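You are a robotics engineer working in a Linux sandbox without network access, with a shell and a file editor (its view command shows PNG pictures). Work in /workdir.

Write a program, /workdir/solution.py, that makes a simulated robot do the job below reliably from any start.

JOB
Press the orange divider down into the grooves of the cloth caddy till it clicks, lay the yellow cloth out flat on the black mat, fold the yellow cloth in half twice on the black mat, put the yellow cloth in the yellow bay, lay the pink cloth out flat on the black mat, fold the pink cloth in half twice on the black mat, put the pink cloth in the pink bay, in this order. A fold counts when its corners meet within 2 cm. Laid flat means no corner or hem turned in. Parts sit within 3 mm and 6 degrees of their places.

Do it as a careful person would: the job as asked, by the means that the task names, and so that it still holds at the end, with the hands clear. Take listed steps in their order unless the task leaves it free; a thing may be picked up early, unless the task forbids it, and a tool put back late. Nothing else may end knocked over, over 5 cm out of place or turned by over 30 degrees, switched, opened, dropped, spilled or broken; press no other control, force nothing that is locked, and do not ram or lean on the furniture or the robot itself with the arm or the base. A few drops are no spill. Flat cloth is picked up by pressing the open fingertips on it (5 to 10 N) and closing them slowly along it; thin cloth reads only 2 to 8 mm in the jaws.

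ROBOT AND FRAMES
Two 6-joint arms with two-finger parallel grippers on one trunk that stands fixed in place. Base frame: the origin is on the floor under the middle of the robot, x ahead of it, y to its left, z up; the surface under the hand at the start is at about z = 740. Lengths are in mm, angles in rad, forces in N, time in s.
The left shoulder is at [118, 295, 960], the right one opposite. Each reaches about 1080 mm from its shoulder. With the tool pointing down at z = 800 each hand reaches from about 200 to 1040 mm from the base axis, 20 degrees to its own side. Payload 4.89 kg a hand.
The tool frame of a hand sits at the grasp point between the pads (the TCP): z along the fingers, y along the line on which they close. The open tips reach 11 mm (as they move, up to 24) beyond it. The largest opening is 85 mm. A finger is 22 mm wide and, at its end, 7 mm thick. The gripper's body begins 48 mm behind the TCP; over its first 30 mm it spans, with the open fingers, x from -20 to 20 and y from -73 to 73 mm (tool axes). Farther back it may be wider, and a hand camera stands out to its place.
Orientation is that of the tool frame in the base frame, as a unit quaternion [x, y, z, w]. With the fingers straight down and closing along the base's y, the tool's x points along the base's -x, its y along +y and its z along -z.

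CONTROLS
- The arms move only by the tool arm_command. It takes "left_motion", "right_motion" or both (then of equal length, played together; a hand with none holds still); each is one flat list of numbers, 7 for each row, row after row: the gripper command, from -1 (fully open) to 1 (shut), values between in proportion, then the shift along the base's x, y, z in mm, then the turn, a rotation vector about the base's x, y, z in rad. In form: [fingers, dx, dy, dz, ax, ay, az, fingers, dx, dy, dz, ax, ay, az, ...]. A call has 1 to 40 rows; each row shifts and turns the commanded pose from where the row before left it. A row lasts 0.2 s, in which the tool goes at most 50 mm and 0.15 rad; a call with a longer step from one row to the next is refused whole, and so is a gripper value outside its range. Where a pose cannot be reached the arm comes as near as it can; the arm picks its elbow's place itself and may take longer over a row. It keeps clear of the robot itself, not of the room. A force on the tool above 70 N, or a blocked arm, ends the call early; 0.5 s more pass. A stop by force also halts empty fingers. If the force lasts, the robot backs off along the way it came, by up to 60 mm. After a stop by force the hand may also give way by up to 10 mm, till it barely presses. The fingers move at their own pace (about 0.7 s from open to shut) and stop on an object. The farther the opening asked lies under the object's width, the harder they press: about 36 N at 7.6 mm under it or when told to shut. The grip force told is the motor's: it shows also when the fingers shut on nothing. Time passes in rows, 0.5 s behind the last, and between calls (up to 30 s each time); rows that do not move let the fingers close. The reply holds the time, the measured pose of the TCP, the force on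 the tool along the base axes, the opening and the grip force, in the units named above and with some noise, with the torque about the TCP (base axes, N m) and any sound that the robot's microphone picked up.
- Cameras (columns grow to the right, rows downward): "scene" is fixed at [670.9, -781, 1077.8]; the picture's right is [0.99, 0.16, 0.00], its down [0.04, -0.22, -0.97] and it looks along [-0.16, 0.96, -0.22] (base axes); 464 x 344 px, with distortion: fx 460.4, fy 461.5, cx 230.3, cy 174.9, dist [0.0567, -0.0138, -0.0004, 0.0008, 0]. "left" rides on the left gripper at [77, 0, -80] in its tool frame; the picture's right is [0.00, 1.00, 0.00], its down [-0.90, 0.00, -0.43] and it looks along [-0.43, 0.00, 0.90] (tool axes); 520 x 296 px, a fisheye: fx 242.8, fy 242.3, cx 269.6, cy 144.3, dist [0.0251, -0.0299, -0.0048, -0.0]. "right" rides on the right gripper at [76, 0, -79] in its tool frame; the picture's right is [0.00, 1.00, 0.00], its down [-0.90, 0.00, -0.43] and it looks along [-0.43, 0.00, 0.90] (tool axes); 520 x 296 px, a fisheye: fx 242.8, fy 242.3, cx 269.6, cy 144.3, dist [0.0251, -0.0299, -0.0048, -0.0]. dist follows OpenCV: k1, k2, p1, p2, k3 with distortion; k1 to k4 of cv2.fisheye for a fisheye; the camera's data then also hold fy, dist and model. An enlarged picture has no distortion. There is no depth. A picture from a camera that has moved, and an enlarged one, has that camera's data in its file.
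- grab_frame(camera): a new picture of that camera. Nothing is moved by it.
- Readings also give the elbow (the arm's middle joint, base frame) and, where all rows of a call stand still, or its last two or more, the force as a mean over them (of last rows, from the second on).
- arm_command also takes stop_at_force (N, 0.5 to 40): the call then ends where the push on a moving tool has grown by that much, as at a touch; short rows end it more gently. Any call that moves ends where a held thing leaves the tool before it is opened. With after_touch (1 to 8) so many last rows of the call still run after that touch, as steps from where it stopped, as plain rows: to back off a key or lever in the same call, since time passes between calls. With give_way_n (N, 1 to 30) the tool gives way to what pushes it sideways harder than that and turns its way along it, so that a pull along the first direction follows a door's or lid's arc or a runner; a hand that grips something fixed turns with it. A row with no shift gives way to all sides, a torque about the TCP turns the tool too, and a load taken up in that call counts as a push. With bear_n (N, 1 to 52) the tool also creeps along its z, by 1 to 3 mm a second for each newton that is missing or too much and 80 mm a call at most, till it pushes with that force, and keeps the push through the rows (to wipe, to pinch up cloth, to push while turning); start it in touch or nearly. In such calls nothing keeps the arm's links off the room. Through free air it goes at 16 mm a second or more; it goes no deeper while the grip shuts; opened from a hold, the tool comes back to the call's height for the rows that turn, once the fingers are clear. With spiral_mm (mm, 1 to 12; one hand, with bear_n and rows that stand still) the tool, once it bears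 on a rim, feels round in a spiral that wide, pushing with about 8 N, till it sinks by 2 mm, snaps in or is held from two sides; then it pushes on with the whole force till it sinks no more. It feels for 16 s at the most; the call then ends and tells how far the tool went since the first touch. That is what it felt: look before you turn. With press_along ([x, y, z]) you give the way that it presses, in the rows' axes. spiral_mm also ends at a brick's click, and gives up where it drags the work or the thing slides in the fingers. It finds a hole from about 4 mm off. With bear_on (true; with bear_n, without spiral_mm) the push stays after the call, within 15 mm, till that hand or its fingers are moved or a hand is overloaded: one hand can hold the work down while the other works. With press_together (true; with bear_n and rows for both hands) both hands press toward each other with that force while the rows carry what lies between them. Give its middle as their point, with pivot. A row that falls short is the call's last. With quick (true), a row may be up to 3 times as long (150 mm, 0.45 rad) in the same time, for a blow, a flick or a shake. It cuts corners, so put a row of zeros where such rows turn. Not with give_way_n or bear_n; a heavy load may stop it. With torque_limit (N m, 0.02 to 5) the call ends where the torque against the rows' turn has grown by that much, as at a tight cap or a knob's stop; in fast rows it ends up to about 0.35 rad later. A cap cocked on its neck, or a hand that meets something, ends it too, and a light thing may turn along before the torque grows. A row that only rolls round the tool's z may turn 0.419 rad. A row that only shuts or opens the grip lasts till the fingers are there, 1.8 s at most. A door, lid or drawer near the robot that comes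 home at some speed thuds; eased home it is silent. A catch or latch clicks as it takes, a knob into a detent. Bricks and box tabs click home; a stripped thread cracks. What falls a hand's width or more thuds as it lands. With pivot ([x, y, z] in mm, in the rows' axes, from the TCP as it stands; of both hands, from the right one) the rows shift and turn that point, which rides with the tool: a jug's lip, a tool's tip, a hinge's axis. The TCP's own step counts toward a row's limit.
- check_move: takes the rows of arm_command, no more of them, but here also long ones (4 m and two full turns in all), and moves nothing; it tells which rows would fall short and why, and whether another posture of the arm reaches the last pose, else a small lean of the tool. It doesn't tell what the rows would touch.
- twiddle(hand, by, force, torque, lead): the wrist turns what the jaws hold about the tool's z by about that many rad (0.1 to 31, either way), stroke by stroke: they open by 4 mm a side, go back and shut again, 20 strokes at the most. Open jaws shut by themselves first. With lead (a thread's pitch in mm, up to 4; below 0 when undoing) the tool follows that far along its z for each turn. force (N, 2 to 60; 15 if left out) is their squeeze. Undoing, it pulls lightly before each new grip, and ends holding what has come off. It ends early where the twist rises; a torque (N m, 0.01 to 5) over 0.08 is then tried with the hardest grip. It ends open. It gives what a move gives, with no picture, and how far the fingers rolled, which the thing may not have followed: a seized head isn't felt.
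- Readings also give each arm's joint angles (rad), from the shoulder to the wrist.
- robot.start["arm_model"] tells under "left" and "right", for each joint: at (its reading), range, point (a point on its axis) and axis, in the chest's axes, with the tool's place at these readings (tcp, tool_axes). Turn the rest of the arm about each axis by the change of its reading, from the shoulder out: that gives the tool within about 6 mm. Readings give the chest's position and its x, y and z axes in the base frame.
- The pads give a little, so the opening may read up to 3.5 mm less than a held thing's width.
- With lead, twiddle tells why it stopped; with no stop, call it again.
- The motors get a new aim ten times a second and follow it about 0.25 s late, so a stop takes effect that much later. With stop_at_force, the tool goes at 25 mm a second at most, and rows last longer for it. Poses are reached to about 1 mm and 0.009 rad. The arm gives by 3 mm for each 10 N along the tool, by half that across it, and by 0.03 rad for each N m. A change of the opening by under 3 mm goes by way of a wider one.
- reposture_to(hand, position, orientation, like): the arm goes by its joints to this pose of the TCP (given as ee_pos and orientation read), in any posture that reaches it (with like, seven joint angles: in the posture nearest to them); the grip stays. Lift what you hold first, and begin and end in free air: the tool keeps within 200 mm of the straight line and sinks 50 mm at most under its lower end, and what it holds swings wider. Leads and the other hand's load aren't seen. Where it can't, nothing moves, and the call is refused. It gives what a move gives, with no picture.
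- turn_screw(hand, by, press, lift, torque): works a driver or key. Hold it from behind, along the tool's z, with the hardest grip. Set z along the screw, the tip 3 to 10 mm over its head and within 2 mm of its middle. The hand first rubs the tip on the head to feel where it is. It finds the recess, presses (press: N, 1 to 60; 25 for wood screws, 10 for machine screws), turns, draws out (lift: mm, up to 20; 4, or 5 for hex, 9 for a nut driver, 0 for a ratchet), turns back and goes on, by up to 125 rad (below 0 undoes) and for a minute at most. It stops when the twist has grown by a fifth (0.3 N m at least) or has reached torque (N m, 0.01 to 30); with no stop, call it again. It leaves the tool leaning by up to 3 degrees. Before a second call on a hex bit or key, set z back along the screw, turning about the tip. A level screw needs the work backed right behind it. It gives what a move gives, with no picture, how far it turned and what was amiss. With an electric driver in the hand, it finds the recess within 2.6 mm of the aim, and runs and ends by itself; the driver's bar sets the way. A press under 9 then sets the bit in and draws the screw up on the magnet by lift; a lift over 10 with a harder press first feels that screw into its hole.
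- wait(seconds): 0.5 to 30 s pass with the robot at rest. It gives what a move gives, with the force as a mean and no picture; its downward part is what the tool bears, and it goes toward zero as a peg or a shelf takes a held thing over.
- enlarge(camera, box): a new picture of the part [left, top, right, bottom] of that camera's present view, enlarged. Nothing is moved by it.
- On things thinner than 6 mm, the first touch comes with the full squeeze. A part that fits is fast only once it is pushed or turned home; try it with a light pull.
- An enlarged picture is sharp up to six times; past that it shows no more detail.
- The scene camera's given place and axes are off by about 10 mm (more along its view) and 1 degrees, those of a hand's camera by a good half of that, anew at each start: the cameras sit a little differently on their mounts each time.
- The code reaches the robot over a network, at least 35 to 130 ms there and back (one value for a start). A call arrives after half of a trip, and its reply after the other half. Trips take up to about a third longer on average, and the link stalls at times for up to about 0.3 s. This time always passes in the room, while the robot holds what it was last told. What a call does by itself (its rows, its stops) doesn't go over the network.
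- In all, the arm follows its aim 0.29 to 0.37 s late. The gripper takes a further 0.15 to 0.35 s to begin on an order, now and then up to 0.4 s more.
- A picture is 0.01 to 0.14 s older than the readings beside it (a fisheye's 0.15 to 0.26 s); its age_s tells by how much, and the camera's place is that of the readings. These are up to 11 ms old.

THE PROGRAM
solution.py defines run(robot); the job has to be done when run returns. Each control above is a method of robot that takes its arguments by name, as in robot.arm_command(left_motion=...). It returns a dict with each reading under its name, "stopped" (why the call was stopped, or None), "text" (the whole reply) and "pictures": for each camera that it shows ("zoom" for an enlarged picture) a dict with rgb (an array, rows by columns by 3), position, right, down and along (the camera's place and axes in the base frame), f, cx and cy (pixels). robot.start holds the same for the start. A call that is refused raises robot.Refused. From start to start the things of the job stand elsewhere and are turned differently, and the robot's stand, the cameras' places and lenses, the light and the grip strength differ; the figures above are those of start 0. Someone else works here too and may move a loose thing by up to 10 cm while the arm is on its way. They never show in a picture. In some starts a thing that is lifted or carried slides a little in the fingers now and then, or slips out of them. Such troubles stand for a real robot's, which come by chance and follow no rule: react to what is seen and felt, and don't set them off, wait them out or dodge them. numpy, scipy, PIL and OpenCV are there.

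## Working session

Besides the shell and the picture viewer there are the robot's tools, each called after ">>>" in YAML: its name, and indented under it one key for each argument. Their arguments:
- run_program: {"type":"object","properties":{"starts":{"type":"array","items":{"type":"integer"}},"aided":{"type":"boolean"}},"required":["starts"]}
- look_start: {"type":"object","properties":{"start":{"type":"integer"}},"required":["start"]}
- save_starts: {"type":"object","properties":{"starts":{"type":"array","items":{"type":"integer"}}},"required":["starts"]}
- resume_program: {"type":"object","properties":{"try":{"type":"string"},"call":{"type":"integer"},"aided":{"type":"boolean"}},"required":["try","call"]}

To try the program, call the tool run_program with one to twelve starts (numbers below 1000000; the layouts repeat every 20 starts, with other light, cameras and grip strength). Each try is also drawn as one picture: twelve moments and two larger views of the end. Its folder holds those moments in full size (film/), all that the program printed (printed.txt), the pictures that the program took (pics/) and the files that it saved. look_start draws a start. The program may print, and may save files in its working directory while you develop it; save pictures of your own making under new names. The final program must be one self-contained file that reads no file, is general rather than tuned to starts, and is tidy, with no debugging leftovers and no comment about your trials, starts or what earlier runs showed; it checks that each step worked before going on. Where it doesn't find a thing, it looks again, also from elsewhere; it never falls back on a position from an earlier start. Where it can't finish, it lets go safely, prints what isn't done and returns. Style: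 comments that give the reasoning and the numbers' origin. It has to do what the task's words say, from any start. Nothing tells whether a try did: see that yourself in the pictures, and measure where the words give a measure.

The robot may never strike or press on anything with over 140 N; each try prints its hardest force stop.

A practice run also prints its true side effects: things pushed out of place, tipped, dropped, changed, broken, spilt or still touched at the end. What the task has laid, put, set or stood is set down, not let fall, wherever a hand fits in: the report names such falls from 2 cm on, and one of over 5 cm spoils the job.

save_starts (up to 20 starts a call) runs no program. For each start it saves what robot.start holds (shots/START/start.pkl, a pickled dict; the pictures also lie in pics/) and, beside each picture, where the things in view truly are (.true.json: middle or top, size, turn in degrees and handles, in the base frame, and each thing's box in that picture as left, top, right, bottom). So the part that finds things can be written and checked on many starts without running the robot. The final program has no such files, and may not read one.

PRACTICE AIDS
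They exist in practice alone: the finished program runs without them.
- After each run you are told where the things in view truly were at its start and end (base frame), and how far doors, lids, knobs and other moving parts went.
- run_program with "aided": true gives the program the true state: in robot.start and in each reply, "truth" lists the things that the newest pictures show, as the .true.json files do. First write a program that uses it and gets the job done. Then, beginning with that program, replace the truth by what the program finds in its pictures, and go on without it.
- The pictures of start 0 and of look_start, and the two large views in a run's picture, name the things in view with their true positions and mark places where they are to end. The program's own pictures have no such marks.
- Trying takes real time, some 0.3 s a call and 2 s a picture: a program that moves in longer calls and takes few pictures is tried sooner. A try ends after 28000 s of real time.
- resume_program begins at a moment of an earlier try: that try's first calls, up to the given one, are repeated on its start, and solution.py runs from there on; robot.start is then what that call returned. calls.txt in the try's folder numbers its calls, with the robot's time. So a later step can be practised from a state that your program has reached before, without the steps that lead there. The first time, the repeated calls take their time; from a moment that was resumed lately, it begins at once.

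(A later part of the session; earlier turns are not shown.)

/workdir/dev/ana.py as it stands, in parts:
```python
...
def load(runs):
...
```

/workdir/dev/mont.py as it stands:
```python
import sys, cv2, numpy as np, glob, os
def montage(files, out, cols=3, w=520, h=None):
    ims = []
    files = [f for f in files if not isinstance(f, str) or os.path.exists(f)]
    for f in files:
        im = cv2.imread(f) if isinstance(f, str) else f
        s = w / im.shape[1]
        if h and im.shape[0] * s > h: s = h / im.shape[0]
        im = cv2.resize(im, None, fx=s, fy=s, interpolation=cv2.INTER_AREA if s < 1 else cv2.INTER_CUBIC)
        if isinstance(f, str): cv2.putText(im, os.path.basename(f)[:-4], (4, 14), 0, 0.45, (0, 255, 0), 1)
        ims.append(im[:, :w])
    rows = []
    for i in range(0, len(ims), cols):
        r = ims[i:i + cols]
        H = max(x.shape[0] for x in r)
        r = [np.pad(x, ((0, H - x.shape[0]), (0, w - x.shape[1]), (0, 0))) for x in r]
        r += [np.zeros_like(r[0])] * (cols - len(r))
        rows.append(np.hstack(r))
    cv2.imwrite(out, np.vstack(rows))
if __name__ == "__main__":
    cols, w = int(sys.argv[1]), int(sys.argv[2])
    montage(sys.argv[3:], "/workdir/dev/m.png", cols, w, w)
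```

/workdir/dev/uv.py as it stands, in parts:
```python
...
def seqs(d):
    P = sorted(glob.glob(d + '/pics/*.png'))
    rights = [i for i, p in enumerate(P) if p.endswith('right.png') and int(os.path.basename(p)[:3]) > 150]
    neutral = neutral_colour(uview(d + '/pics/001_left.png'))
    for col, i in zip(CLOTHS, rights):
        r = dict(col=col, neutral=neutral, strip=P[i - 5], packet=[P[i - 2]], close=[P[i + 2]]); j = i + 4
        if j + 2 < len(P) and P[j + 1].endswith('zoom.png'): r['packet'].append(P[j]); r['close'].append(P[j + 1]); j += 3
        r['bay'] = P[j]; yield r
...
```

>>> run_program:
  starts: [652,653,654,655,656,657,658,659,660,661,662,663]

```text
start 652: the program ran to its end; ended at 619 s after 414 calls; force stops 0; side effects: none; picture: runs/062_start652/film.png
truly, at the start (base frame, mm): handled divider middle [706.0, -152.0, 788.0], turned 15.0 degrees; yellow cloth middle [630.0, 671.0, 755.0], its own corners [[554.0, 775.0, 747.0], [554.0, 568.0, 744.0], [705.0, 582.0, 741.0], [712.0, 776.0, 741.0]], 36% lying open; black mat top [730.0, 330.0, 740.0], turned 90.0 degrees; yellow bay top [828.0, 0.0, 744.0], turned 90.0 degrees; pink cloth middle [831.0, 671.0, 754.0], its own corners [[723.0, 769.0, 743.0], [744.0, 578.0, 741.0], [887.0, 573.0, 741.0], [900.0, 764.0, 741.0]], 37% lying open; pink bay top [632.0, 0.0, 744.0], turned 90.0 degrees; cloth caddy middle [730.0, 0.0, 760.0], turned -90.0 degrees; divider stand middle [706.0, -152.0, 751.0], turned 15.0 degrees
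truly, at the end (base frame, mm): handled divider middle [730.0, -1.0, 789.0], turned 90.0 degrees; yellow cloth middle [825.0, -4.0, 753.0], its own corners [[746.0, -51.0, 745.0], [752.0, -73.0, 746.0], [749.0, -70.0, 749.0], [751.0, -78.0, 749.0]], 22% lying open; black mat top [730.0, 330.0, 740.0], turned 90.0 degrees; yellow bay top [828.0, -1.0, 744.0], turned 90.0 degrees; pink cloth middle [633.0, -8.0, 748.0], its own corners [[710.0, -75.0, 748.0], [709.0, -76.0, 748.0], [708.0, -74.0, 750.0], [710.0, -74.0, 752.0]], 27% lying open; pink bay top [632.0, -1.0, 744.0], turned 90.0 degrees; silicone spacer middle [380.0, -305.0, 749.0], turned -90.0 degrees; silicone spacer middle [392.0, -355.0, 749.0], turned -90.0 degrees; carriage plate middle [540.0, -370.0, 762.0], turned -90.0 degrees; carriage rest middle [540.0, -370.0, 747.0], turned -90.0 degrees; silicone spacer middle [380.0, -405.0, 749.0], turned -90.0 degrees; silicone spacer middle [392.0, -455.0, 749.0], turned -90.0 degrees; divider stand middle [706.0, -152.0, 751.0], turned 15.0 degrees; belt clamp middle [380.0, -530.0, 749.0], turned -96.0 degrees; cloth caddy middle [730.0, -1.0, 760.0], turned -90.0 degrees
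The job is done.

start 653: the program ran to its end; ended at 609 s after 379 calls; force stops 0; side effects: none; picture: runs/062_start653/film.png
truly, at the start (base frame, mm): handled divider middle [592.0, -173.0, 788.0], turned 20.0 degrees; yellow cloth middle [630.0, 671.0, 755.0], its own corners [[554.0, 775.0, 747.0], [554.0, 568.0, 744.0], [705.0, 582.0, 741.0], [712.0, 776.0, 741.0]], 36% lying open; black mat top [730.0, 330.0, 740.0], turned 90.0 degrees; yellow bay top [828.0, 0.0, 744.0], turned 90.0 degrees; pink cloth middle [831.0, 671.0, 754.0], its own corners [[723.0, 769.0, 743.0], [744.0, 578.0, 741.0], [887.0, 573.0, 741.0], [900.0, 764.0, 741.0]], 37% lying open; pink bay top [632.0, 0.0, 744.0], turned 90.0 degrees; cloth caddy middle [730.0, 0.0, 760.0], turned -90.0 degrees; divider stand middle [592.0, -173.0, 751.0], turned 20.0 degrees
truly, at the end (base frame, mm): handled divider middle [731.0, 1.0, 789.0], turned 90.0 degrees; yellow cloth middle [833.0, -4.0, 749.0], its own corners [[765.0, -77.0, 745.0], [757.0, -73.0, 745.0], [754.0, -65.0, 748.0], [755.0, -72.0, 752.0]], 27% lying open; black mat top [730.0, 330.0, 740.0], turned 90.0 degrees; yellow bay top [829.0, 1.0, 744.0], turned 90.0 degrees; pink cloth middle [637.0, -6.0, 748.0], its own corners [[712.0, -77.0, 748.0], [709.0, -78.0, 749.0], [709.0, -77.0, 751.0], [713.0, -76.0, 752.0]], 27% lying open; pink bay top [633.0, 1.0, 744.0], turned 90.0 degrees; silicone spacer middle [380.0, -305.0, 749.0], turned -90.0 degrees; silicone spacer middle [392.0, -355.0, 749.0], turned -90.0 degrees; divider stand middle [592.0, -173.0, 751.0], turned 20.0 degrees; carriage plate middle [540.0, -370.0, 762.0], turned -90.0 degrees; carriage rest middle [540.0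, -370.0, 747.0], turned -90.0 degrees; silicone spacer middle [380.0, -405.0, 749.0], turned -90.0 degrees; silicone spacer middle [392.0, -455.0, 749.0], turned -90.0 degrees; belt clamp middle [380.0, -530.0, 749.0], turned -96.0 degrees; cloth caddy middle [731.0, 1.0, 760.0], turned -90.0 degrees
The job is done.

start 654: the program ran to its end; ended at 718 s after 470 calls; force stops 0; side effects: none; picture: runs/062_start654/film.png
truly, at the start (base frame, mm): handled divider middle [554.0, -165.0, 788.0], turned -15.0 degrees; yellow cloth middle [630.0, 671.0, 755.0], its own corners [[554.0, 775.0, 747.0], [554.0, 568.0, 744.0], [705.0, 582.0, 741.0], [712.0, 776.0, 741.0]], 36% lying open; black mat top [730.0, 330.0, 740.0], turned 90.0 degrees; yellow bay top [828.0, 0.0, 744.0], turned 90.0 degrees; pink cloth middle [831.0, 671.0, 754.0], its own corners [[723.0, 769.0, 743.0], [744.0, 578.0, 741.0], [887.0, 573.0, 741.0], [900.0, 764.0, 741.0]], 37% lying open; pink bay top [632.0, 0.0, 744.0], turned 90.0 degrees; divider stand middle [554.0, -165.0, 751.0], turned -15.0 degrees; cloth caddy middle [730.0, 0.0, 760.0], turned -90.0 degrees
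truly, at the end (base frame, mm): handled divider middle [732.0, 0.0, 789.0], turned 90.0 degrees; yellow cloth middle [824.0, -2.0, 748.0], its own corners [[751.0, -76.0, 745.0], [750.0, -72.0, 748.0], [748.0, -67.0, 750.0], [753.0, -75.0, 751.0]], 27% lying open; black mat top [730.0, 330.0, 740.0], turned 90.0 degrees; yellow bay top [830.0, 0.0, 744.0], turned 90.0 degrees; pink cloth middle [643.0, -9.0, 748.0], its own corners [[727.0, -77.0, 747.0], [719.0, -85.0, 745.0], [711.0, -72.0, 751.0], [715.0, -76.0, 753.0]], 28% lying open; pink bay top [634.0, -1.0, 744.0], turned 90.0 degrees; silicone spacer middle [380.0, -305.0, 749.0], turned -90.0 degrees; divider stand middle [554.0, -165.0, 751.0], turned -15.0 degrees; silicone spacer middle [392.0, -355.0, 749.0], turned -90.0 degrees; carriage plate middle [540.0, -370.0, 762.0], turned -90.0 degrees; carriage rest middle [540.0, -370.0, 747.0], turned -90.0 degrees; silicone spacer middle [380.0, -405.0, 749.0], turned -90.0 degrees; silicone spacer middle [392.0, -455.0, 749.0], turned -90.0 degrees; belt clamp middle [380.0, -530.0, 749.0], turned -96.0 degrees; cloth caddy middle [732.0, 0.0, 760.0], turned -90.0 degrees
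The job is done.

start 655: the program ran to its end; ended at 606 s after 408 calls; force stops 0; side effects: none; picture: runs/062_start655/film.png
truly, at the start (base frame, mm): handled divider middle [690.0, -170.0, 788.0], turned 8.0 degrees; yellow cloth middle [630.0, 671.0, 755.0], its own corners [[554.0, 775.0, 747.0], [554.0, 568.0, 744.0], [705.0, 582.0, 741.0], [712.0, 776.0, 741.0]], 36% lying open; black mat top [730.0, 330.0, 740.0], turned 90.0 degrees; yellow bay top [828.0, 0.0, 744.0], turned 90.0 degrees; pink cloth middle [831.0, 671.0, 754.0], its own corners [[723.0, 769.0, 743.0], [744.0, 578.0, 741.0], [887.0, 573.0, 741.0], [900.0, 764.0, 741.0]], 37% lying open; pink bay top [632.0, 0.0, 744.0], turned 90.0 degrees; cloth caddy middle [730.0, 0.0, 760.0], turned -90.0 degrees; divider stand middle [690.0, -170.0, 751.0], turned 8.0 degrees
truly, at the end (base frame, mm): handled divider middle [731.0, 0.0, 789.0], turned 90.0 degrees; yellow cloth middle [828.0, -4.0, 749.0], its own corners [[762.0, -81.0, 745.0], [755.0, -74.0, 745.0], [754.0, -69.0, 749.0], [754.0, -73.0, 750.0]], 28% lying open; black mat top [730.0, 330.0, 740.0], turned 90.0 degrees; yellow bay top [829.0, 0.0, 744.0], turned 90.0 degrees; pink cloth middle [630.0, -6.0, 749.0], its own corners [[704.0, -78.0, 745.0], [702.0, -80.0, 745.0], [699.0, -78.0, 749.0], [704.0, -75.0, 753.0]], 26% lying open; pink bay top [633.0, 0.0, 744.0], turned 90.0 degrees; silicone spacer middle [380.0, -305.0, 749.0], turned -90.0 degrees; silicone spacer middle [392.0, -355.0, 749.0], turned -90.0 degrees; carriage plate middle [540.0, -370.0, 762.0], turned -90.0 degrees; carriage rest middle [540.0, -370.0, 747.0], turned -90.0 degrees; silicone spacer middle [380.0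, -405.0, 749.0], turned -90.0 degrees; divider stand middle [690.0, -169.0, 751.0], turned 8.0 degrees; silicone spacer middle [392.0, -455.0, 749.0], turned -90.0 degrees; belt clamp middle [380.0, -530.0, 749.0], turned -96.0 degrees; cloth caddy middle [731.0, 0.0, 760.0], turned -90.0 degrees
The job is done.

start 656: the program ran to its end; ended at 675 s after 448 calls; force stops 0; side effects: none; picture: runs/062_start656/film.png
truly, at the start (base frame, mm): handled divider middle [670.0, -160.0, 788.0], turned -8.0 degrees; yellow cloth middle [630.0, 671.0, 755.0], its own corners [[554.0, 775.0, 747.0], [554.0, 568.0, 744.0], [705.0, 582.0, 741.0], [712.0, 776.0, 741.0]], 36% lying open; black mat top [730.0, 330.0, 740.0], turned 90.0 degrees; yellow bay top [828.0, 0.0, 744.0], turned 90.0 degrees; pink cloth middle [831.0, 671.0, 754.0], its own corners [[723.0, 769.0, 743.0], [744.0, 578.0, 741.0], [887.0, 573.0, 741.0], [900.0, 764.0, 741.0]], 37% lying open; pink bay top [632.0, 0.0, 744.0], turned 90.0 degrees; cloth caddy middle [730.0, 0.0, 760.0], turned -90.0 degrees; divider stand middle [670.0, -160.0, 751.0], turned -8.0 degrees
truly, at the end (base frame, mm): handled divider middle [729.0, 1.0, 789.0], turned 90.0 degrees; yellow cloth middle [827.0, -3.0, 748.0], its own corners [[761.0, -79.0, 745.0], [752.0, -71.0, 745.0], [753.0, -68.0, 749.0], [752.0, -74.0, 749.0]], 27% lying open; black mat top [730.0, 330.0, 740.0], turned 90.0 degrees; yellow bay top [827.0, 1.0, 744.0], turned 90.0 degrees; pink cloth middle [631.0, -4.0, 748.0], its own corners [[709.0, -75.0, 749.0], [704.0, -73.0, 750.0], [701.0, -74.0, 753.0], [706.0, -71.0, 754.0]], 27% lying open; pink bay top [631.0, 1.0, 744.0], turned 90.0 degrees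; silicone spacer middle [380.0, -305.0, 749.0], turned -90.0 degrees; silicone spacer middle [392.0, -355.0, 749.0], turned -90.0 degrees; carriage plate middle [540.0, -370.0, 762.0], turned -90.0 degrees; carriage rest middle [540.0, -370.0, 747.0], turned -90.0 degrees; silicone spacer middle [380.0, -405.0, 749.0], turned -90.0 degrees; divider stand middle [670.0, -160.0, 751.0], turned -8.0 degrees; silicone spacer middle [392.0, -455.0, 749.0], turned -90.0 degrees; belt clamp middle [380.0, -530.0, 749.0], turned -96.0 degrees; cloth caddy middle [729.0, 1.0, 760.0], turned -90.0 degrees
The job is done.

start 657: the program ran to its end; ended at 635 s after 407 calls; force stops 0; side effects: none; picture: runs/062_start657/film.png
truly, at the start (base frame, mm): handled divider middle [704.0, -155.0, 788.0], turned 13.0 degrees; yellow cloth middle [630.0, 671.0, 755.0], its own corners [[554.0, 775.0, 747.0], [554.0, 568.0, 744.0], [705.0, 582.0, 741.0], [712.0, 776.0, 741.0]], 36% lying open; black mat top [730.0, 330.0, 740.0], turned 90.0 degrees; yellow bay top [828.0, 0.0, 744.0], turned 90.0 degrees; pink cloth middle [831.0, 671.0, 754.0], its own corners [[723.0, 769.0, 743.0], [744.0, 578.0, 741.0], [887.0, 573.0, 741.0], [900.0, 764.0, 741.0]], 37% lying open; pink bay top [632.0, 0.0, 744.0], turned 90.0 degrees; cloth caddy middle [730.0, 0.0, 760.0], turned -90.0 degrees; divider stand middle [704.0, -155.0, 751.0], turned 13.0 degrees
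truly, at the end (base frame, mm): handled divider middle [731.0, 0.0, 789.0], turned 90.0 degrees; yellow cloth middle [822.0, -8.0, 748.0], its own corners [[748.0, -79.0, 745.0], [739.0, -70.0, 747.0], [741.0, -65.0, 752.0], [746.0, -72.0, 753.0]], 27% lying open; black mat top [730.0, 330.0, 740.0], turned 90.0 degrees; yellow bay top [829.0, 0.0, 744.0], turned 90.0 degrees; pink cloth middle [633.0, -4.0, 748.0], its own corners [[709.0, -76.0, 745.0], [706.0, -78.0, 745.0], [697.0, -77.0, 748.0], [707.0, -72.0, 751.0]], 27% lying open; pink bay top [633.0, 0.0, 744.0], turned 90.0 degrees; silicone spacer middle [380.0, -305.0, 749.0], turned -90.0 degrees; silicone spacer middle [392.0, -355.0, 749.0], turned -90.0 degrees; carriage plate middle [540.0, -370.0, 762.0], turned -90.0 degrees; silicone spacer middle [380.0, -405.0, 749.0], turned -90.0 degrees; silicone spacer middle [392.0, -455.0, 749.0], turned -90.0 degrees; divider stand middle [704.0, -155.0, 751.0], turned 13.0 degrees; belt clamp middle [380.0, -530.0, 749.0], turned -96.0 degrees; cloth caddy middle [731.0, 0.0, 760.0], turned -90.0 degrees
The job is done.

start 658: the program ran to its end; ended at 731 s after 479 calls; force stops 0; side effects: none; picture: runs/062_start658/film.png
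truly, at the start (base frame, mm): handled divider middle [755.0, -167.0, 788.0], turned 2.0 degrees; yellow cloth middle [630.0, 671.0, 755.0], its own corners [[554.0, 775.0, 747.0], [554.0, 568.0, 744.0], [705.0, 582.0, 741.0], [712.0, 776.0, 741.0]], 36% lying open; black mat top [730.0, 330.0, 740.0], turned 90.0 degrees; yellow bay top [828.0, 0.0, 744.0], turned 90.0 degrees; pink cloth middle [831.0, 671.0, 754.0], its own corners [[723.0, 769.0, 743.0], [744.0, 578.0, 741.0], [887.0, 573.0, 741.0], [900.0, 764.0, 741.0]], 37% lying open; pink bay top [632.0, 0.0, 744.0], turned 90.0 degrees; cloth caddy middle [730.0, 0.0, 760.0], turned -90.0 degrees; divider stand middle [755.0, -167.0, 751.0], turned 2.0 degrees
truly, at the end (base frame, mm): handled divider middle [731.0, 0.0, 789.0], turned 90.0 degrees; yellow cloth middle [835.0, 8.0, 748.0], its own corners [[762.0, -67.0, 745.0], [758.0, -62.0, 749.0], [758.0, -52.0, 748.0], [760.0, -59.0, 751.0]], 27% lying open; black mat top [730.0, 330.0, 740.0], turned 90.0 degrees; yellow bay top [829.0, 0.0, 744.0], turned 90.0 degrees; pink cloth middle [637.0, 1.0, 748.0], its own corners [[705.0, -78.0, 749.0], [702.0, -77.0, 750.0], [700.0, -75.0, 751.0], [708.0, -72.0, 751.0]], 27% lying open; pink bay top [633.0, 0.0, 744.0], turned 90.0 degrees; silicone spacer middle [380.0, -305.0, 749.0], turned -90.0 degrees; silicone spacer middle [392.0, -355.0, 749.0], turned -90.0 degrees; carriage plate middle [540.0, -370.0, 762.0], turned -90.0 degrees; carriage rest middle [540.0, -370.0, 747.0], turned -90.0 degrees; silicone spacer middle [380.0, -405.0, 749.0], turned -90.0 degrees; silicone spacer middle [392.0, -455.0, 749.0], turned -90.0 degrees; divider stand middle [755.0, -166.0, 751.0], turned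 3.0 degrees; belt clamp middle [380.0, -530.0, 749.0], turned -96.0 degrees; cloth caddy middle [731.0, 0.0, 760.0], turned -90.0 degrees
The corners of the yellow cloth may lie over 2 cm apart.
The job is done.

start 659: the program ran to its end; ended at 676 s after 458 calls; force stops 0; side effects: none; picture: runs/062_start659/film.png
truly, at the start (base frame, mm): handled divider middle [669.0, -146.0, 788.0], turned -7.0 degrees; yellow cloth middle [630.0, 671.0, 755.0], its own corners [[554.0, 775.0, 747.0], [554.0, 568.0, 744.0], [705.0, 582.0, 741.0], [712.0, 776.0, 741.0]], 36% lying open; black mat top [730.0, 330.0, 740.0], turned 90.0 degrees; yellow bay top [828.0, 0.0, 744.0], turned 90.0 degrees; pink cloth middle [831.0, 671.0, 754.0], its own corners [[723.0, 769.0, 743.0], [744.0, 578.0, 741.0], [887.0, 573.0, 741.0], [900.0, 764.0, 741.0]], 37% lying open; pink bay top [632.0, 0.0, 744.0], turned 90.0 degrees; cloth caddy middle [730.0, 0.0, 760.0], turned -90.0 degrees; divider stand middle [669.0, -146.0, 751.0], turned -7.0 degrees
truly, at the end (base frame, mm): handled divider middle [731.0, -1.0, 789.0], turned 90.0 degrees; yellow cloth middle [830.0, 1.0, 749.0], its own corners [[755.0, -73.0, 745.0], [751.0, -61.0, 747.0], [750.0, -57.0, 747.0], [753.0, -63.0, 751.0]], 27% lying open; black mat top [730.0, 330.0, 740.0], turned 90.0 degrees; yellow bay top [829.0, -1.0, 744.0], turned 90.0 degrees; pink cloth middle [637.0, -6.0, 751.0], its own corners [[708.0, -76.0, 747.0], [707.0, -79.0, 748.0], [701.0, -81.0, 747.0], [711.0, -77.0, 751.0]], 26% lying open; pink bay top [633.0, -1.0, 744.0], turned 90.0 degrees; silicone spacer middle [380.0, -305.0, 749.0], turned -90.0 degrees; silicone spacer middle [392.0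, -355.0, 749.0], turned -90.0 degrees; carriage plate middle [540.0, -370.0, 762.0], turned -90.0 degrees; carriage rest middle [540.0, -370.0, 747.0], turned -90.0 degrees; silicone spacer middle [380.0, -405.0, 749.0], turned -90.0 degrees; divider stand middle [669.0, -146.0, 751.0], turned -7.0 degrees; silicone spacer middle [392.0, -455.0, 749.0], turned -90.0 degrees; belt clamp middle [380.0, -530.0, 749.0], turned -96.0 degrees; cloth caddy middle [731.0, -1.0, 760.0], turned -90.0 degrees
The job is done.

start 660: the program ran to its end; ended at 710 s after 461 calls; force stops 0; side effects: none; picture: runs/062_start660/film.png
truly, at the start (base frame, mm): handled divider middle [620.0, -181.0, 788.0], turned 3.0 degrees; yellow cloth middle [630.0, 671.0, 755.0], its own corners [[554.0, 775.0, 747.0], [554.0, 568.0, 744.0], [705.0, 582.0, 741.0], [712.0, 776.0, 741.0]], 36% lying open; black mat top [730.0, 330.0, 740.0], turned 90.0 degrees; yellow bay top [828.0, 0.0, 744.0], turned 90.0 degrees; pink cloth middle [831.0, 671.0, 754.0], its own corners [[723.0, 769.0, 743.0], [744.0, 578.0, 741.0], [887.0, 573.0, 741.0], [900.0, 764.0, 741.0]], 37% lying open; pink bay top [632.0, 0.0, 744.0], turned 90.0 degrees; cloth caddy middle [730.0, 0.0, 760.0], turned -90.0 degrees; divider stand middle [620.0, -181.0, 751.0], turned 3.0 degrees
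truly, at the end (base frame, mm): handled divider middle [732.0, 0.0, 789.0], turned 90.0 degrees; yellow cloth middle [823.0, 1.0, 748.0], its own corners [[756.0, -78.0, 749.0], [756.0, -79.0, 750.0], [759.0, -70.0, 754.0], [759.0, -72.0, 756.0]], 26% lying open; black mat top [730.0, 330.0, 740.0], turned 90.0 degrees; yellow bay top [830.0, 0.0, 744.0], turned 90.0 degrees; pink cloth middle [641.0, -5.0, 748.0], its own corners [[714.0, -79.0, 748.0], [713.0, -76.0, 749.0], [703.0, -78.0, 749.0], [710.0, -76.0, 751.0]], 26% lying open; pink bay top [634.0, 0.0, 744.0], turned 90.0 degrees; silicone spacer middle [380.0, -305.0, 749.0], turned -90.0 degrees; silicone spacer middle [392.0, -355.0, 749.0], turned -90.0 degrees; divider stand middle [620.0, -181.0, 751.0], turned 3.0 degrees; carriage plate middle [540.0, -370.0, 762.0], turned -90.0 degrees; carriage rest middle [540.0, -370.0, 747.0], turned -90.0 degrees; silicone spacer middle [380.0, -405.0, 749.0], turned -90.0 degrees; silicone spacer middle [392.0, -455.0, 749.0], turned -90.0 degrees; belt clamp middle [380.0, -530.0, 749.0], turned -96.0 degrees; cloth caddy middle [732.0, 0.0, 760.0], turned -90.0 degrees
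The job is done.

start 661: the program ran to its end; ended at 689 s after 442 calls; force stops 0; side effects: none; picture: runs/062_start661/film.png
truly, at the start (base frame, mm): handled divider middle [673.0, -190.0, 788.0], turned 20.0 degrees; yellow cloth middle [630.0, 671.0, 755.0], its own corners [[554.0, 775.0, 747.0], [554.0, 568.0, 744.0], [705.0, 582.0, 741.0], [712.0, 776.0, 741.0]], 36% lying open; black mat top [730.0, 330.0, 740.0], turned 90.0 degrees; yellow bay top [828.0, 0.0, 744.0], turned 90.0 degrees; pink cloth middle [831.0, 671.0, 754.0], its own corners [[723.0, 769.0, 743.0], [744.0, 578.0, 741.0], [887.0, 573.0, 741.0], [900.0, 764.0, 741.0]], 37% lying open; pink bay top [632.0, 0.0, 744.0], turned 90.0 degrees; cloth caddy middle [730.0, 0.0, 760.0], turned -90.0 degrees; divider stand middle [673.0, -190.0, 751.0], turned 20.0 degrees
truly, at the end (base frame, mm): handled divider middle [730.0, 0.0, 789.0], turned 90.0 degrees; yellow cloth middle [827.0, -6.0, 753.0], its own corners [[749.0, -73.0, 745.0], [743.0, -61.0, 745.0], [745.0, -60.0, 748.0], [752.0, -67.0, 755.0]], 24% lying open; black mat top [730.0, 330.0, 740.0], turned 90.0 degrees; yellow bay top [828.0, 0.0, 744.0], turned 90.0 degrees; pink cloth middle [636.0, -9.0, 748.0], its own corners [[710.0, -79.0, 752.0], [707.0, -87.0, 748.0], [700.0, -80.0, 753.0], [701.0, -78.0, 759.0]], 27% lying open; pink bay top [632.0, 0.0, 744.0], turned 90.0 degrees; silicone spacer middle [380.0, -305.0, 749.0], turned -90.0 degrees; silicone spacer middle [392.0, -355.0, 749.0], turned -90.0 degrees; carriage plate middle [540.0, -370.0, 762.0], turned -90.0 degrees; carriage rest middle [540.0, -370.0, 747.0], turned -90.0 degrees; silicone spacer middle [380.0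, -405.0, 749.0], turned -90.0 degrees; divider stand middle [673.0, -190.0, 751.0], turned 20.0 degrees; silicone spacer middle [392.0, -455.0, 749.0], turned -90.0 degrees; belt clamp middle [380.0, -530.0, 749.0], turned -96.0 degrees; cloth caddy middle [730.0, 0.0, 760.0], turned -90.0 degrees
The job is done.

start 662: the program ran to its end; ended at 585 s after 386 calls; force stops 0; side effects: none; picture: runs/062_start662/film.png
truly, at the start (base frame, mm): handled divider middle [620.0, -191.0, 788.0], turned 12.0 degrees; yellow cloth middle [630.0, 671.0, 755.0], its own corners [[554.0, 775.0, 747.0], [554.0, 568.0, 744.0], [705.0, 582.0, 741.0], [712.0, 776.0, 741.0]], 36% lying open; black mat top [730.0, 330.0, 740.0], turned 90.0 degrees; yellow bay top [828.0, 0.0, 744.0], turned 90.0 degrees; pink cloth middle [831.0, 671.0, 754.0], its own corners [[723.0, 769.0, 743.0], [744.0, 578.0, 741.0], [887.0, 573.0, 741.0], [900.0, 764.0, 741.0]], 37% lying open; pink bay top [632.0, 0.0, 744.0], turned 90.0 degrees; cloth caddy middle [730.0, 0.0, 760.0], turned -90.0 degrees; divider stand middle [620.0, -191.0, 751.0], turned 12.0 degrees
truly, at the end (base frame, mm): handled divider middle [731.0, 1.0, 789.0], turned 90.0 degrees; yellow cloth middle [824.0, -5.0, 748.0], its own corners [[751.0, -80.0, 745.0], [746.0, -70.0, 748.0], [748.0, -64.0, 750.0], [749.0, -71.0, 753.0]], 27% lying open; black mat top [730.0, 330.0, 740.0], turned 90.0 degrees; yellow bay top [829.0, 1.0, 744.0], turned 90.0 degrees; pink cloth middle [632.0, -10.0, 748.0], its own corners [[713.0, -75.0, 749.0], [709.0, -80.0, 748.0], [701.0, -79.0, 749.0], [706.0, -73.0, 753.0]], 27% lying open; pink bay top [633.0, 0.0, 744.0], turned 90.0 degrees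; silicone spacer middle [380.0, -305.0, 749.0], turned -90.0 degrees; silicone spacer middle [392.0, -355.0, 749.0], turned -90.0 degrees; divider stand middle [620.0, -191.0, 751.0], turned 12.0 degrees; carriage plate middle [540.0, -370.0, 762.0], turned -90.0 degrees; carriage rest middle [540.0, -370.0, 747.0], turned -90.0 degrees; silicone spacer middle [380.0, -405.0, 749.0], turned -90.0 degrees; silicone spacer middle [392.0, -455.0, 749.0], turned -90.0 degrees; belt clamp middle [380.0, -530.0, 749.0], turned -96.0 degrees; cloth caddy middle [731.0, 1.0, 760.0], turned -90.0 degrees
The job is done.

start 663: the program ran to its end; ended at 766 s after 502 calls; force stops 0; side effects: none; picture: runs/062_start663/film.png
truly, at the start (base frame, mm): handled divider middle [780.0, -194.0, 788.0], turned 11.0 degrees; yellow cloth middle [630.0, 671.0, 755.0], its own corners [[554.0, 775.0, 747.0], [554.0, 568.0, 744.0], [705.0, 582.0, 741.0], [712.0, 776.0, 741.0]], 36% lying open; black mat top [730.0, 330.0, 740.0], turned 90.0 degrees; yellow bay top [828.0, 0.0, 744.0], turned 90.0 degrees; pink cloth middle [831.0, 671.0, 754.0], its own corners [[723.0, 769.0, 743.0], [744.0, 578.0, 741.0], [887.0, 573.0, 741.0], [900.0, 764.0, 741.0]], 37% lying open; pink bay top [632.0, 0.0, 744.0], turned 90.0 degrees; cloth caddy middle [730.0, 0.0, 760.0], turned -90.0 degrees; divider stand middle [780.0, -194.0, 751.0], turned 11.0 degrees
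truly, at the end (base frame, mm): handled divider middle [730.0, 0.0, 789.0], turned 90.0 degrees; yellow cloth middle [827.0, -3.0, 748.0], its own corners [[746.0, -63.0, 745.0], [745.0, -61.0, 748.0], [745.0, -60.0, 750.0], [747.0, -66.0, 752.0]], 26% lying open; black mat top [730.0, 330.0, 740.0], turned 90.0 degrees; yellow bay top [828.0, 0.0, 744.0], turned 90.0 degrees; pink cloth middle [643.0, -3.0, 752.0], its own corners [[709.0, -78.0, 745.0], [712.0, -80.0, 747.0], [707.0, -77.0, 749.0], [712.0, -75.0, 750.0]], 23% lying open; pink bay top [632.0, 0.0, 744.0], turned 90.0 degrees; silicone spacer middle [380.0, -305.0, 749.0], turned -90.0 degrees; silicone spacer middle [392.0, -355.0, 749.0], turned -90.0 degrees; carriage plate middle [540.0, -370.0, 762.0], turned -90.0 degrees; carriage rest middle [540.0, -370.0, 747.0], turned -90.0 degrees; silicone spacer middle [380.0, -405.0, 749.0], turned -90.0 degrees; silicone spacer middle [392.0, -455.0, 749.0], turned -90.0 degrees; belt clamp middle [380.0, -530.0, 749.0], turned -96.0 degrees; divider stand middle [780.0, -194.0, 751.0], turned 11.0 degrees; cloth caddy middle [730.0, 0.0, 760.0], turned -90.0 degrees
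The job is done.
```

```bash
cd /workdir; cmp solution.py runs/062_start652/solution.py && echo same; ls runs | tail -15; cat dev/upick.py; cat dev/uv.py; cat runs/062_start658/printed.txt
```

```text
same
060_start630
060_start631
061_start629
062_start652
062_start653
062_start654
062_start655
062_start656
062_start657
062_start658
062_start659
062_start660
062_start661
062_start662
062_start663
import sys, glob, os
from mont import montage
# upick.py run width start:cloth ...   (unaided runs) -> packet, stack close-up(s), bay
files = []
for spec in sys.argv[3:]:
    s, c = spec.split(':')
    P = sorted(glob.glob(f'/workdir/runs/{sys.argv[1]}_start{s}/pics/*.png'))
    rights = [i for i, p in enumerate(P) if p.endswith('right.png') and int(os.path.basename(p)[:3]) > 150]
    i = rights[int(c)]
    seq = [P[i - 2], P[i + 2]]
    j = i + 4
    if j + 2 < len(P) and P[j + 1].endswith('zoom.png'): seq.append(P[j + 1]); j += 3
    else: seq.append(P[i + 3])
    files += seq + [P[j]]
montage(files, '/workdir/dev/m.png', 4, int(sys.argv[2]), int(sys.argv[2]))
from lib import *
import json, glob, os
def uview(p, opening=85.0):
    pic = json.load(open(p[:-4] + '.json'))
    pic = {k: np.array(v, float) if isinstance(v, list) else v for k, v in pic.items()}
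    pic['rgb'] = cv2.imread(p)[:, :, ::-1].copy()
    A = told_axes(pic); C = np.array([[0, 1, 0], [-0.903, 0, -0.43], [-0.43, 0, 0.903]]).T
    R = A @ C.T; tool = Pose(pic['position'] - R @ [77, 0, -80], R)
    return View(pic, np.concatenate([A.T @ (pic['position'] - tool.p), np.zeros(3)]), tool, opening)
def seqs(d):
    P = sorted(glob.glob(d + '/pics/*.png'))
    rights = [i for i, p in enumerate(P) if p.endswith('right.png') and int(os.path.basename(p)[:3]) > 150]
    neutral = neutral_colour(uview(d + '/pics/001_left.png'))
    for col, i in zip(CLOTHS, rights):
        r = dict(col=col, neutral=neutral, strip=P[i - 5], packet=[P[i - 2]], close=[P[i + 2]]); j = i + 4
        if j + 2 < len(P) and P[j + 1].endswith('zoom.png'): r['packet'].append(P[j]); r['close'].append(P[j + 1]); j += 3
        r['bay'] = P[j]; yield r
class B: mat = Rectangle(np.array([730., 330]), np.array([200., 200]), 0.0); arms = None; table = 740.; caddy = Caddy([730, 0], 0.0)
if __name__ == '__main__':
  import sys
  for d in sorted(glob.glob(f'/workdir/runs/{sys.argv[1]}_*')):
    for r in seqs(d):
        b = B(); b.neutral = {'left': r['neutral']}; c = ClothJob(b, r['col']); c.folds = 1
        s = f"{d[-3:]} {r['col'][0]} strip {c.overhang(c.outline(uview(r['strip']), [700, 245], 210)):.0f}"; c.folds = 2
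        for pk, cl in zip(r['packet'], r['close']):
            o = c.outline(uview(pk), [640, 265], 160, 4); along = c.frame(o)[1]; out = unit(along + across(along))
            n = c.outline(uview(cl), o.tip(out, 5) - 42 * out, 55, 1, 0.25)
            s += f" | sides {I([o.breadth(w) for w in (along, -along, across(along), -across(along))])} fan {n.fan(out):.0f}"
        bay = b.caddy.bay(r['col']); plan = Plan(uview(r['bay']), 740 + Caddy.RIM, bay, 150)
        inside = plan.cells(square(bay, Caddy.BAY_HALF + 4, 0)).round().astype(np.int32)
        cloth = colour_mask(plan.rgb, r['neutral'], r['col'])
        a = [ndimage.binary_opening(cv2.fillConvexPoly(m.astype(np.uint8), inside, 0), iterations=3).sum() for m in (cloth & plan.seen, cloth)]
        print(s, 'outside', *a)
The corners of the yellow cloth may lie over 2 cm apart.
The job is done.
```

```bash
cd /workdir/dev; python upick.py 062 380 658:0 652:0 661:0 663:1; timeout 200 python uv.py 062
```

```text
652 y strip 5 | sides [158, 151, 152, 154] fan 10 outside 0 0
652 p strip 5 | sides [159, 150, 154, 152] fan 18 outside 0 0
653 y strip 11 | sides [163, 153, 157, 155] fan 12 outside 0 0
653 p strip 11 | sides [164, 155, 155, 157] fan 11 outside 0 0
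654 y strip 3 | sides [155, 151, 152, 154] fan 17 outside 0 0
654 p strip 3 | sides [151, 151, 151, 152] fan 18 | sides [151, 150, 152, 151] fan 19 outside 0 0
655 y strip 4 | sides [156, 153, 153, 156] fan 10 outside 0 0
655 p strip 4 | sides [158, 152, 154, 155] fan 17 outside 0 0
656 y strip 4 | sides [161, 151, 152, 154] fan 13 outside 0 0
656 p strip 3 | sides [161, 149, 151, 153] fan 17 outside 0 0
657 y strip 14 | sides [165, 158, 159, 156] fan 18 outside 0 0
657 p strip 14 | sides [166, 157, 161, 159] fan 23 | sides [160, 156, 156, 160] fan 15 outside 0 0
658 y strip 7 | sides [160, 154, 156, 157] fan 21 | sides [163, 154, 151, 154] fan 23 outside 0 0
658 p strip 8 | sides [164, 153, 156, 161] fan 20 | sides [154, 154, 151, 156] fan 10 outside 0 0
659 y strip 6 | sides [160, 152, 155, 152] fan 18 outside 0 0
659 p strip 5 | sides [159, 151, 155, 155] fan 20 | sides [154, 152, 149, 155] fan 16 outside 0 0
660 y strip 9 | sides [162, 153, 155, 156] fan 9 outside 0 0
660 p strip 9 | sides [163, 154, 158, 157] fan 20 | sides [157, 153, 152, 156] fan 5 outside 0 0
661 y strip 4 | sides [160, 152, 155, 154] fan 14 outside 0 0
661 p strip 4 | sides [156, 152, 155, 155] fan 12 outside 0 0
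662 y strip 2 | sides [154, 150, 153, 154] fan 9 outside 0 0
662 p strip 3 | sides [158, 150, 152, 153] fan 16 outside 0 0
663 y strip 7 | sides [162, 152, 154, 153] fan 12 outside 0 0
663 p strip 5 | sides [164, 149, 155, 154] fan 14 outside 0 0
```

View /workdir/dev/m.png

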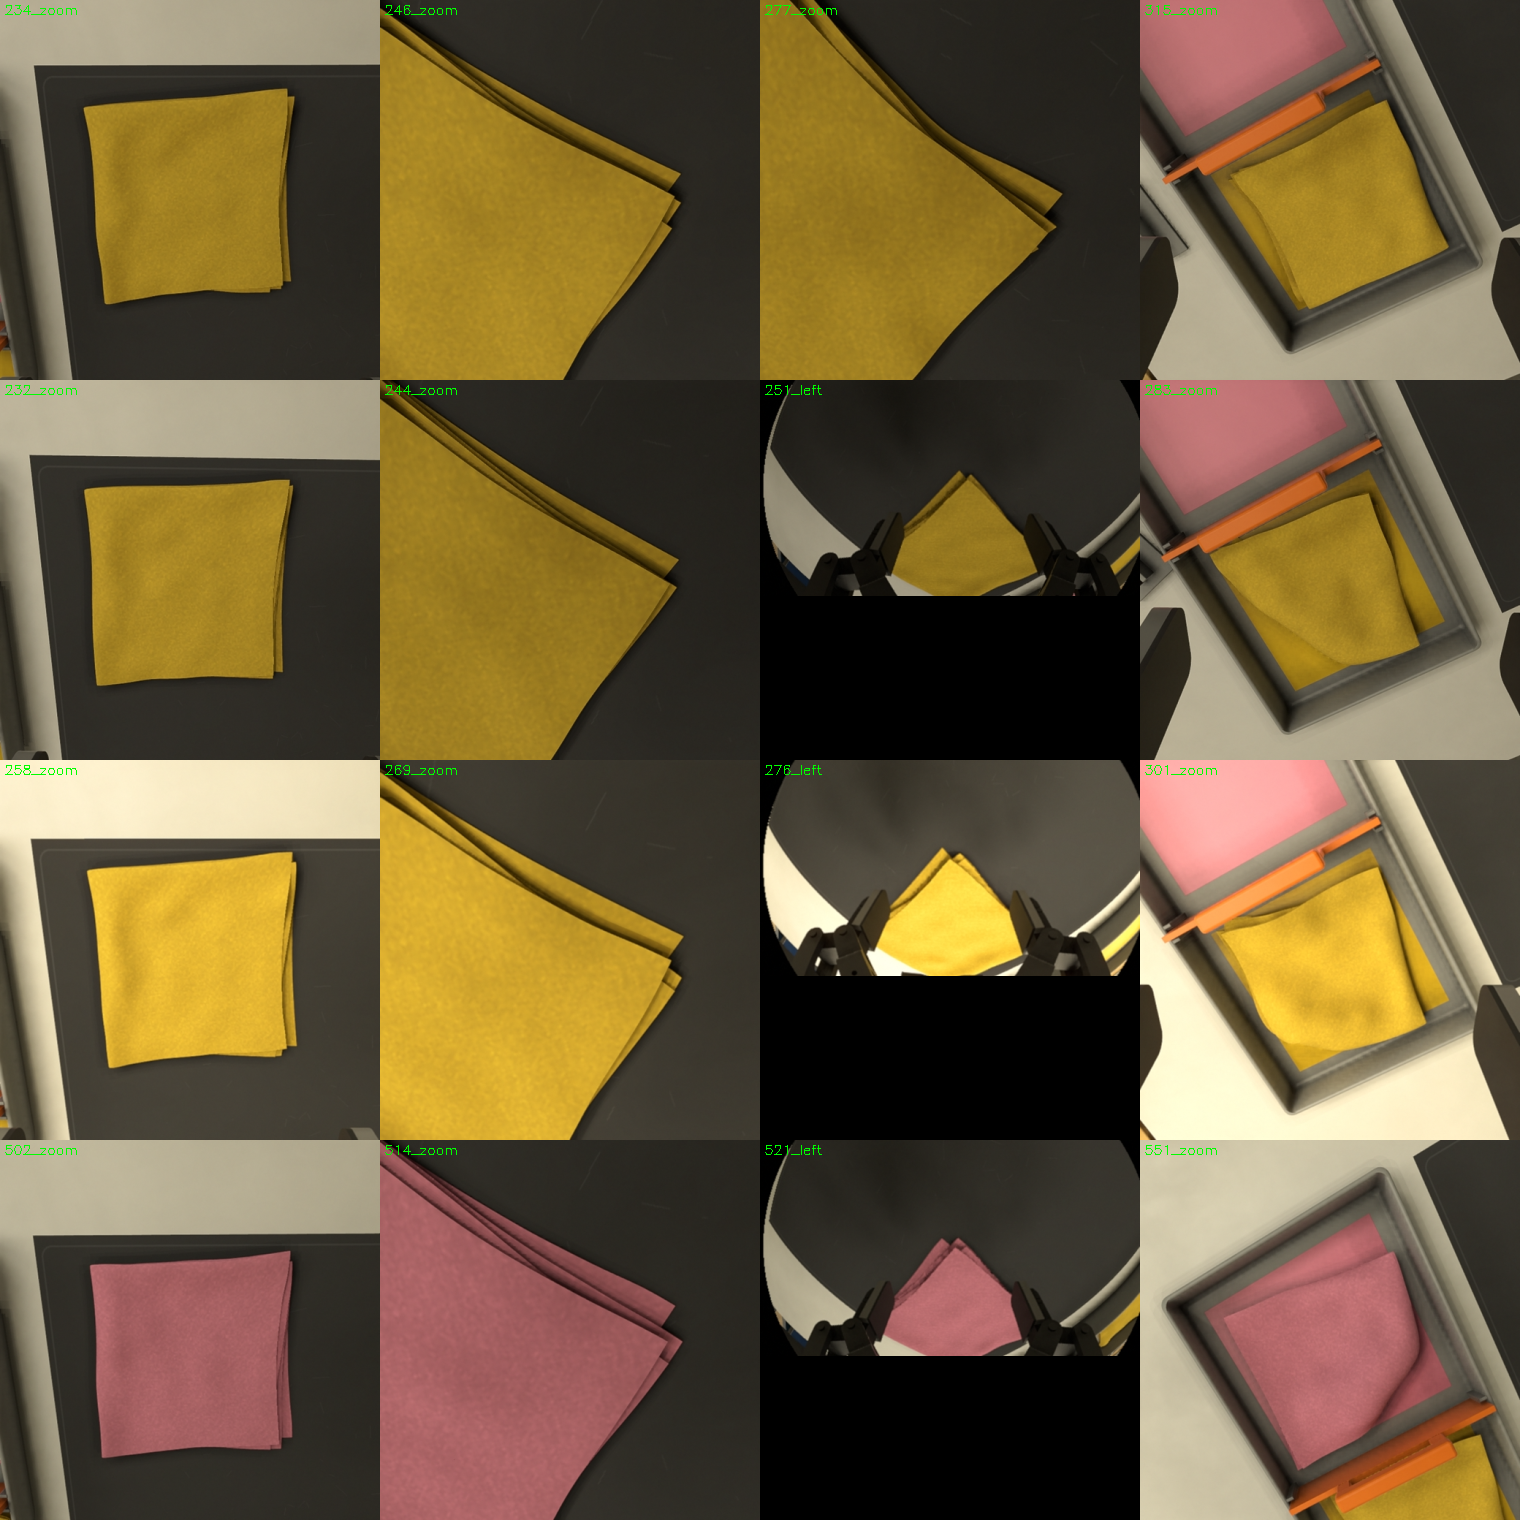

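```bash
cd /workdir/dev; cat > m658.py <<'E'
import json, numpy as np, cv2
for name, pts in (('246_zoom', [(680-380,174),(674-380,197),(680-380,203),(671-380,228)]), ('277_zoom', [(1062-760,194),(1056-760,227),(1048-760,231),(1038-760,249)])):
    p = f'/workdir/runs/062_start658/pics/{name}'
    j = json.load(open(p + '.json')); im = cv2.imread(p + '.png'); s = im.shape[1] / 380
    pos = np.array(j['position']); A = np.array([j['right'], j['down'], j['along']]).T
    print(name, im.shape, pos.round(), np.round(j['along'], 2))
    for zs in ([744]*4, [744, 747, 750, 753]):
        P = []
        for (u, v), z in zip(pts, zs):
            d = A @ [(u*s - j['cx'])/j['f'], (v*s - j['cy'])/j['f'], 1]
            P.append(pos + d * (z - pos[2]) / d[2])
        P = np.array(P); print(np.linalg.norm(P[:, None, :2] - P[None, :, :2], axis=2).round(1).max(1))
E
python m658.py; cd ..; python -m py_compile solution.py && echo compiles; grep -nE "open\(|imwrite|truth|pickle|TODO|debug|start [0-9]" solution.py | head
```

```text
246_zoom (520, 520, 3) [651. 322. 941.] [ 0.19 -0.3  -0.93]
[20.2 11.8 10.7 20.2]
[18.9 10.6  9.9 18.9]
277_zoom (520, 520, 3) [702. 368. 939.] [ 0.19 -0.3  -0.93]
[22.6 12.6 14.7 22.6]
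[21.5 12.2 14.2 21.5]
compiles
```

```bash
cd /workdir/dev; cat > bays.py <<'E'
from uv import *
from mont import montage
files = [r['bay'] for d in sorted(glob.glob('/workdir/runs/062_*')) for r in seqs(d)]
montage(files, '/workdir/dev/m_bays.png', 6, 300, 300)
E
python bays.py; cd ..; cmp solution.py runs/062_start663/solution.py && echo same
```

```text
same
```

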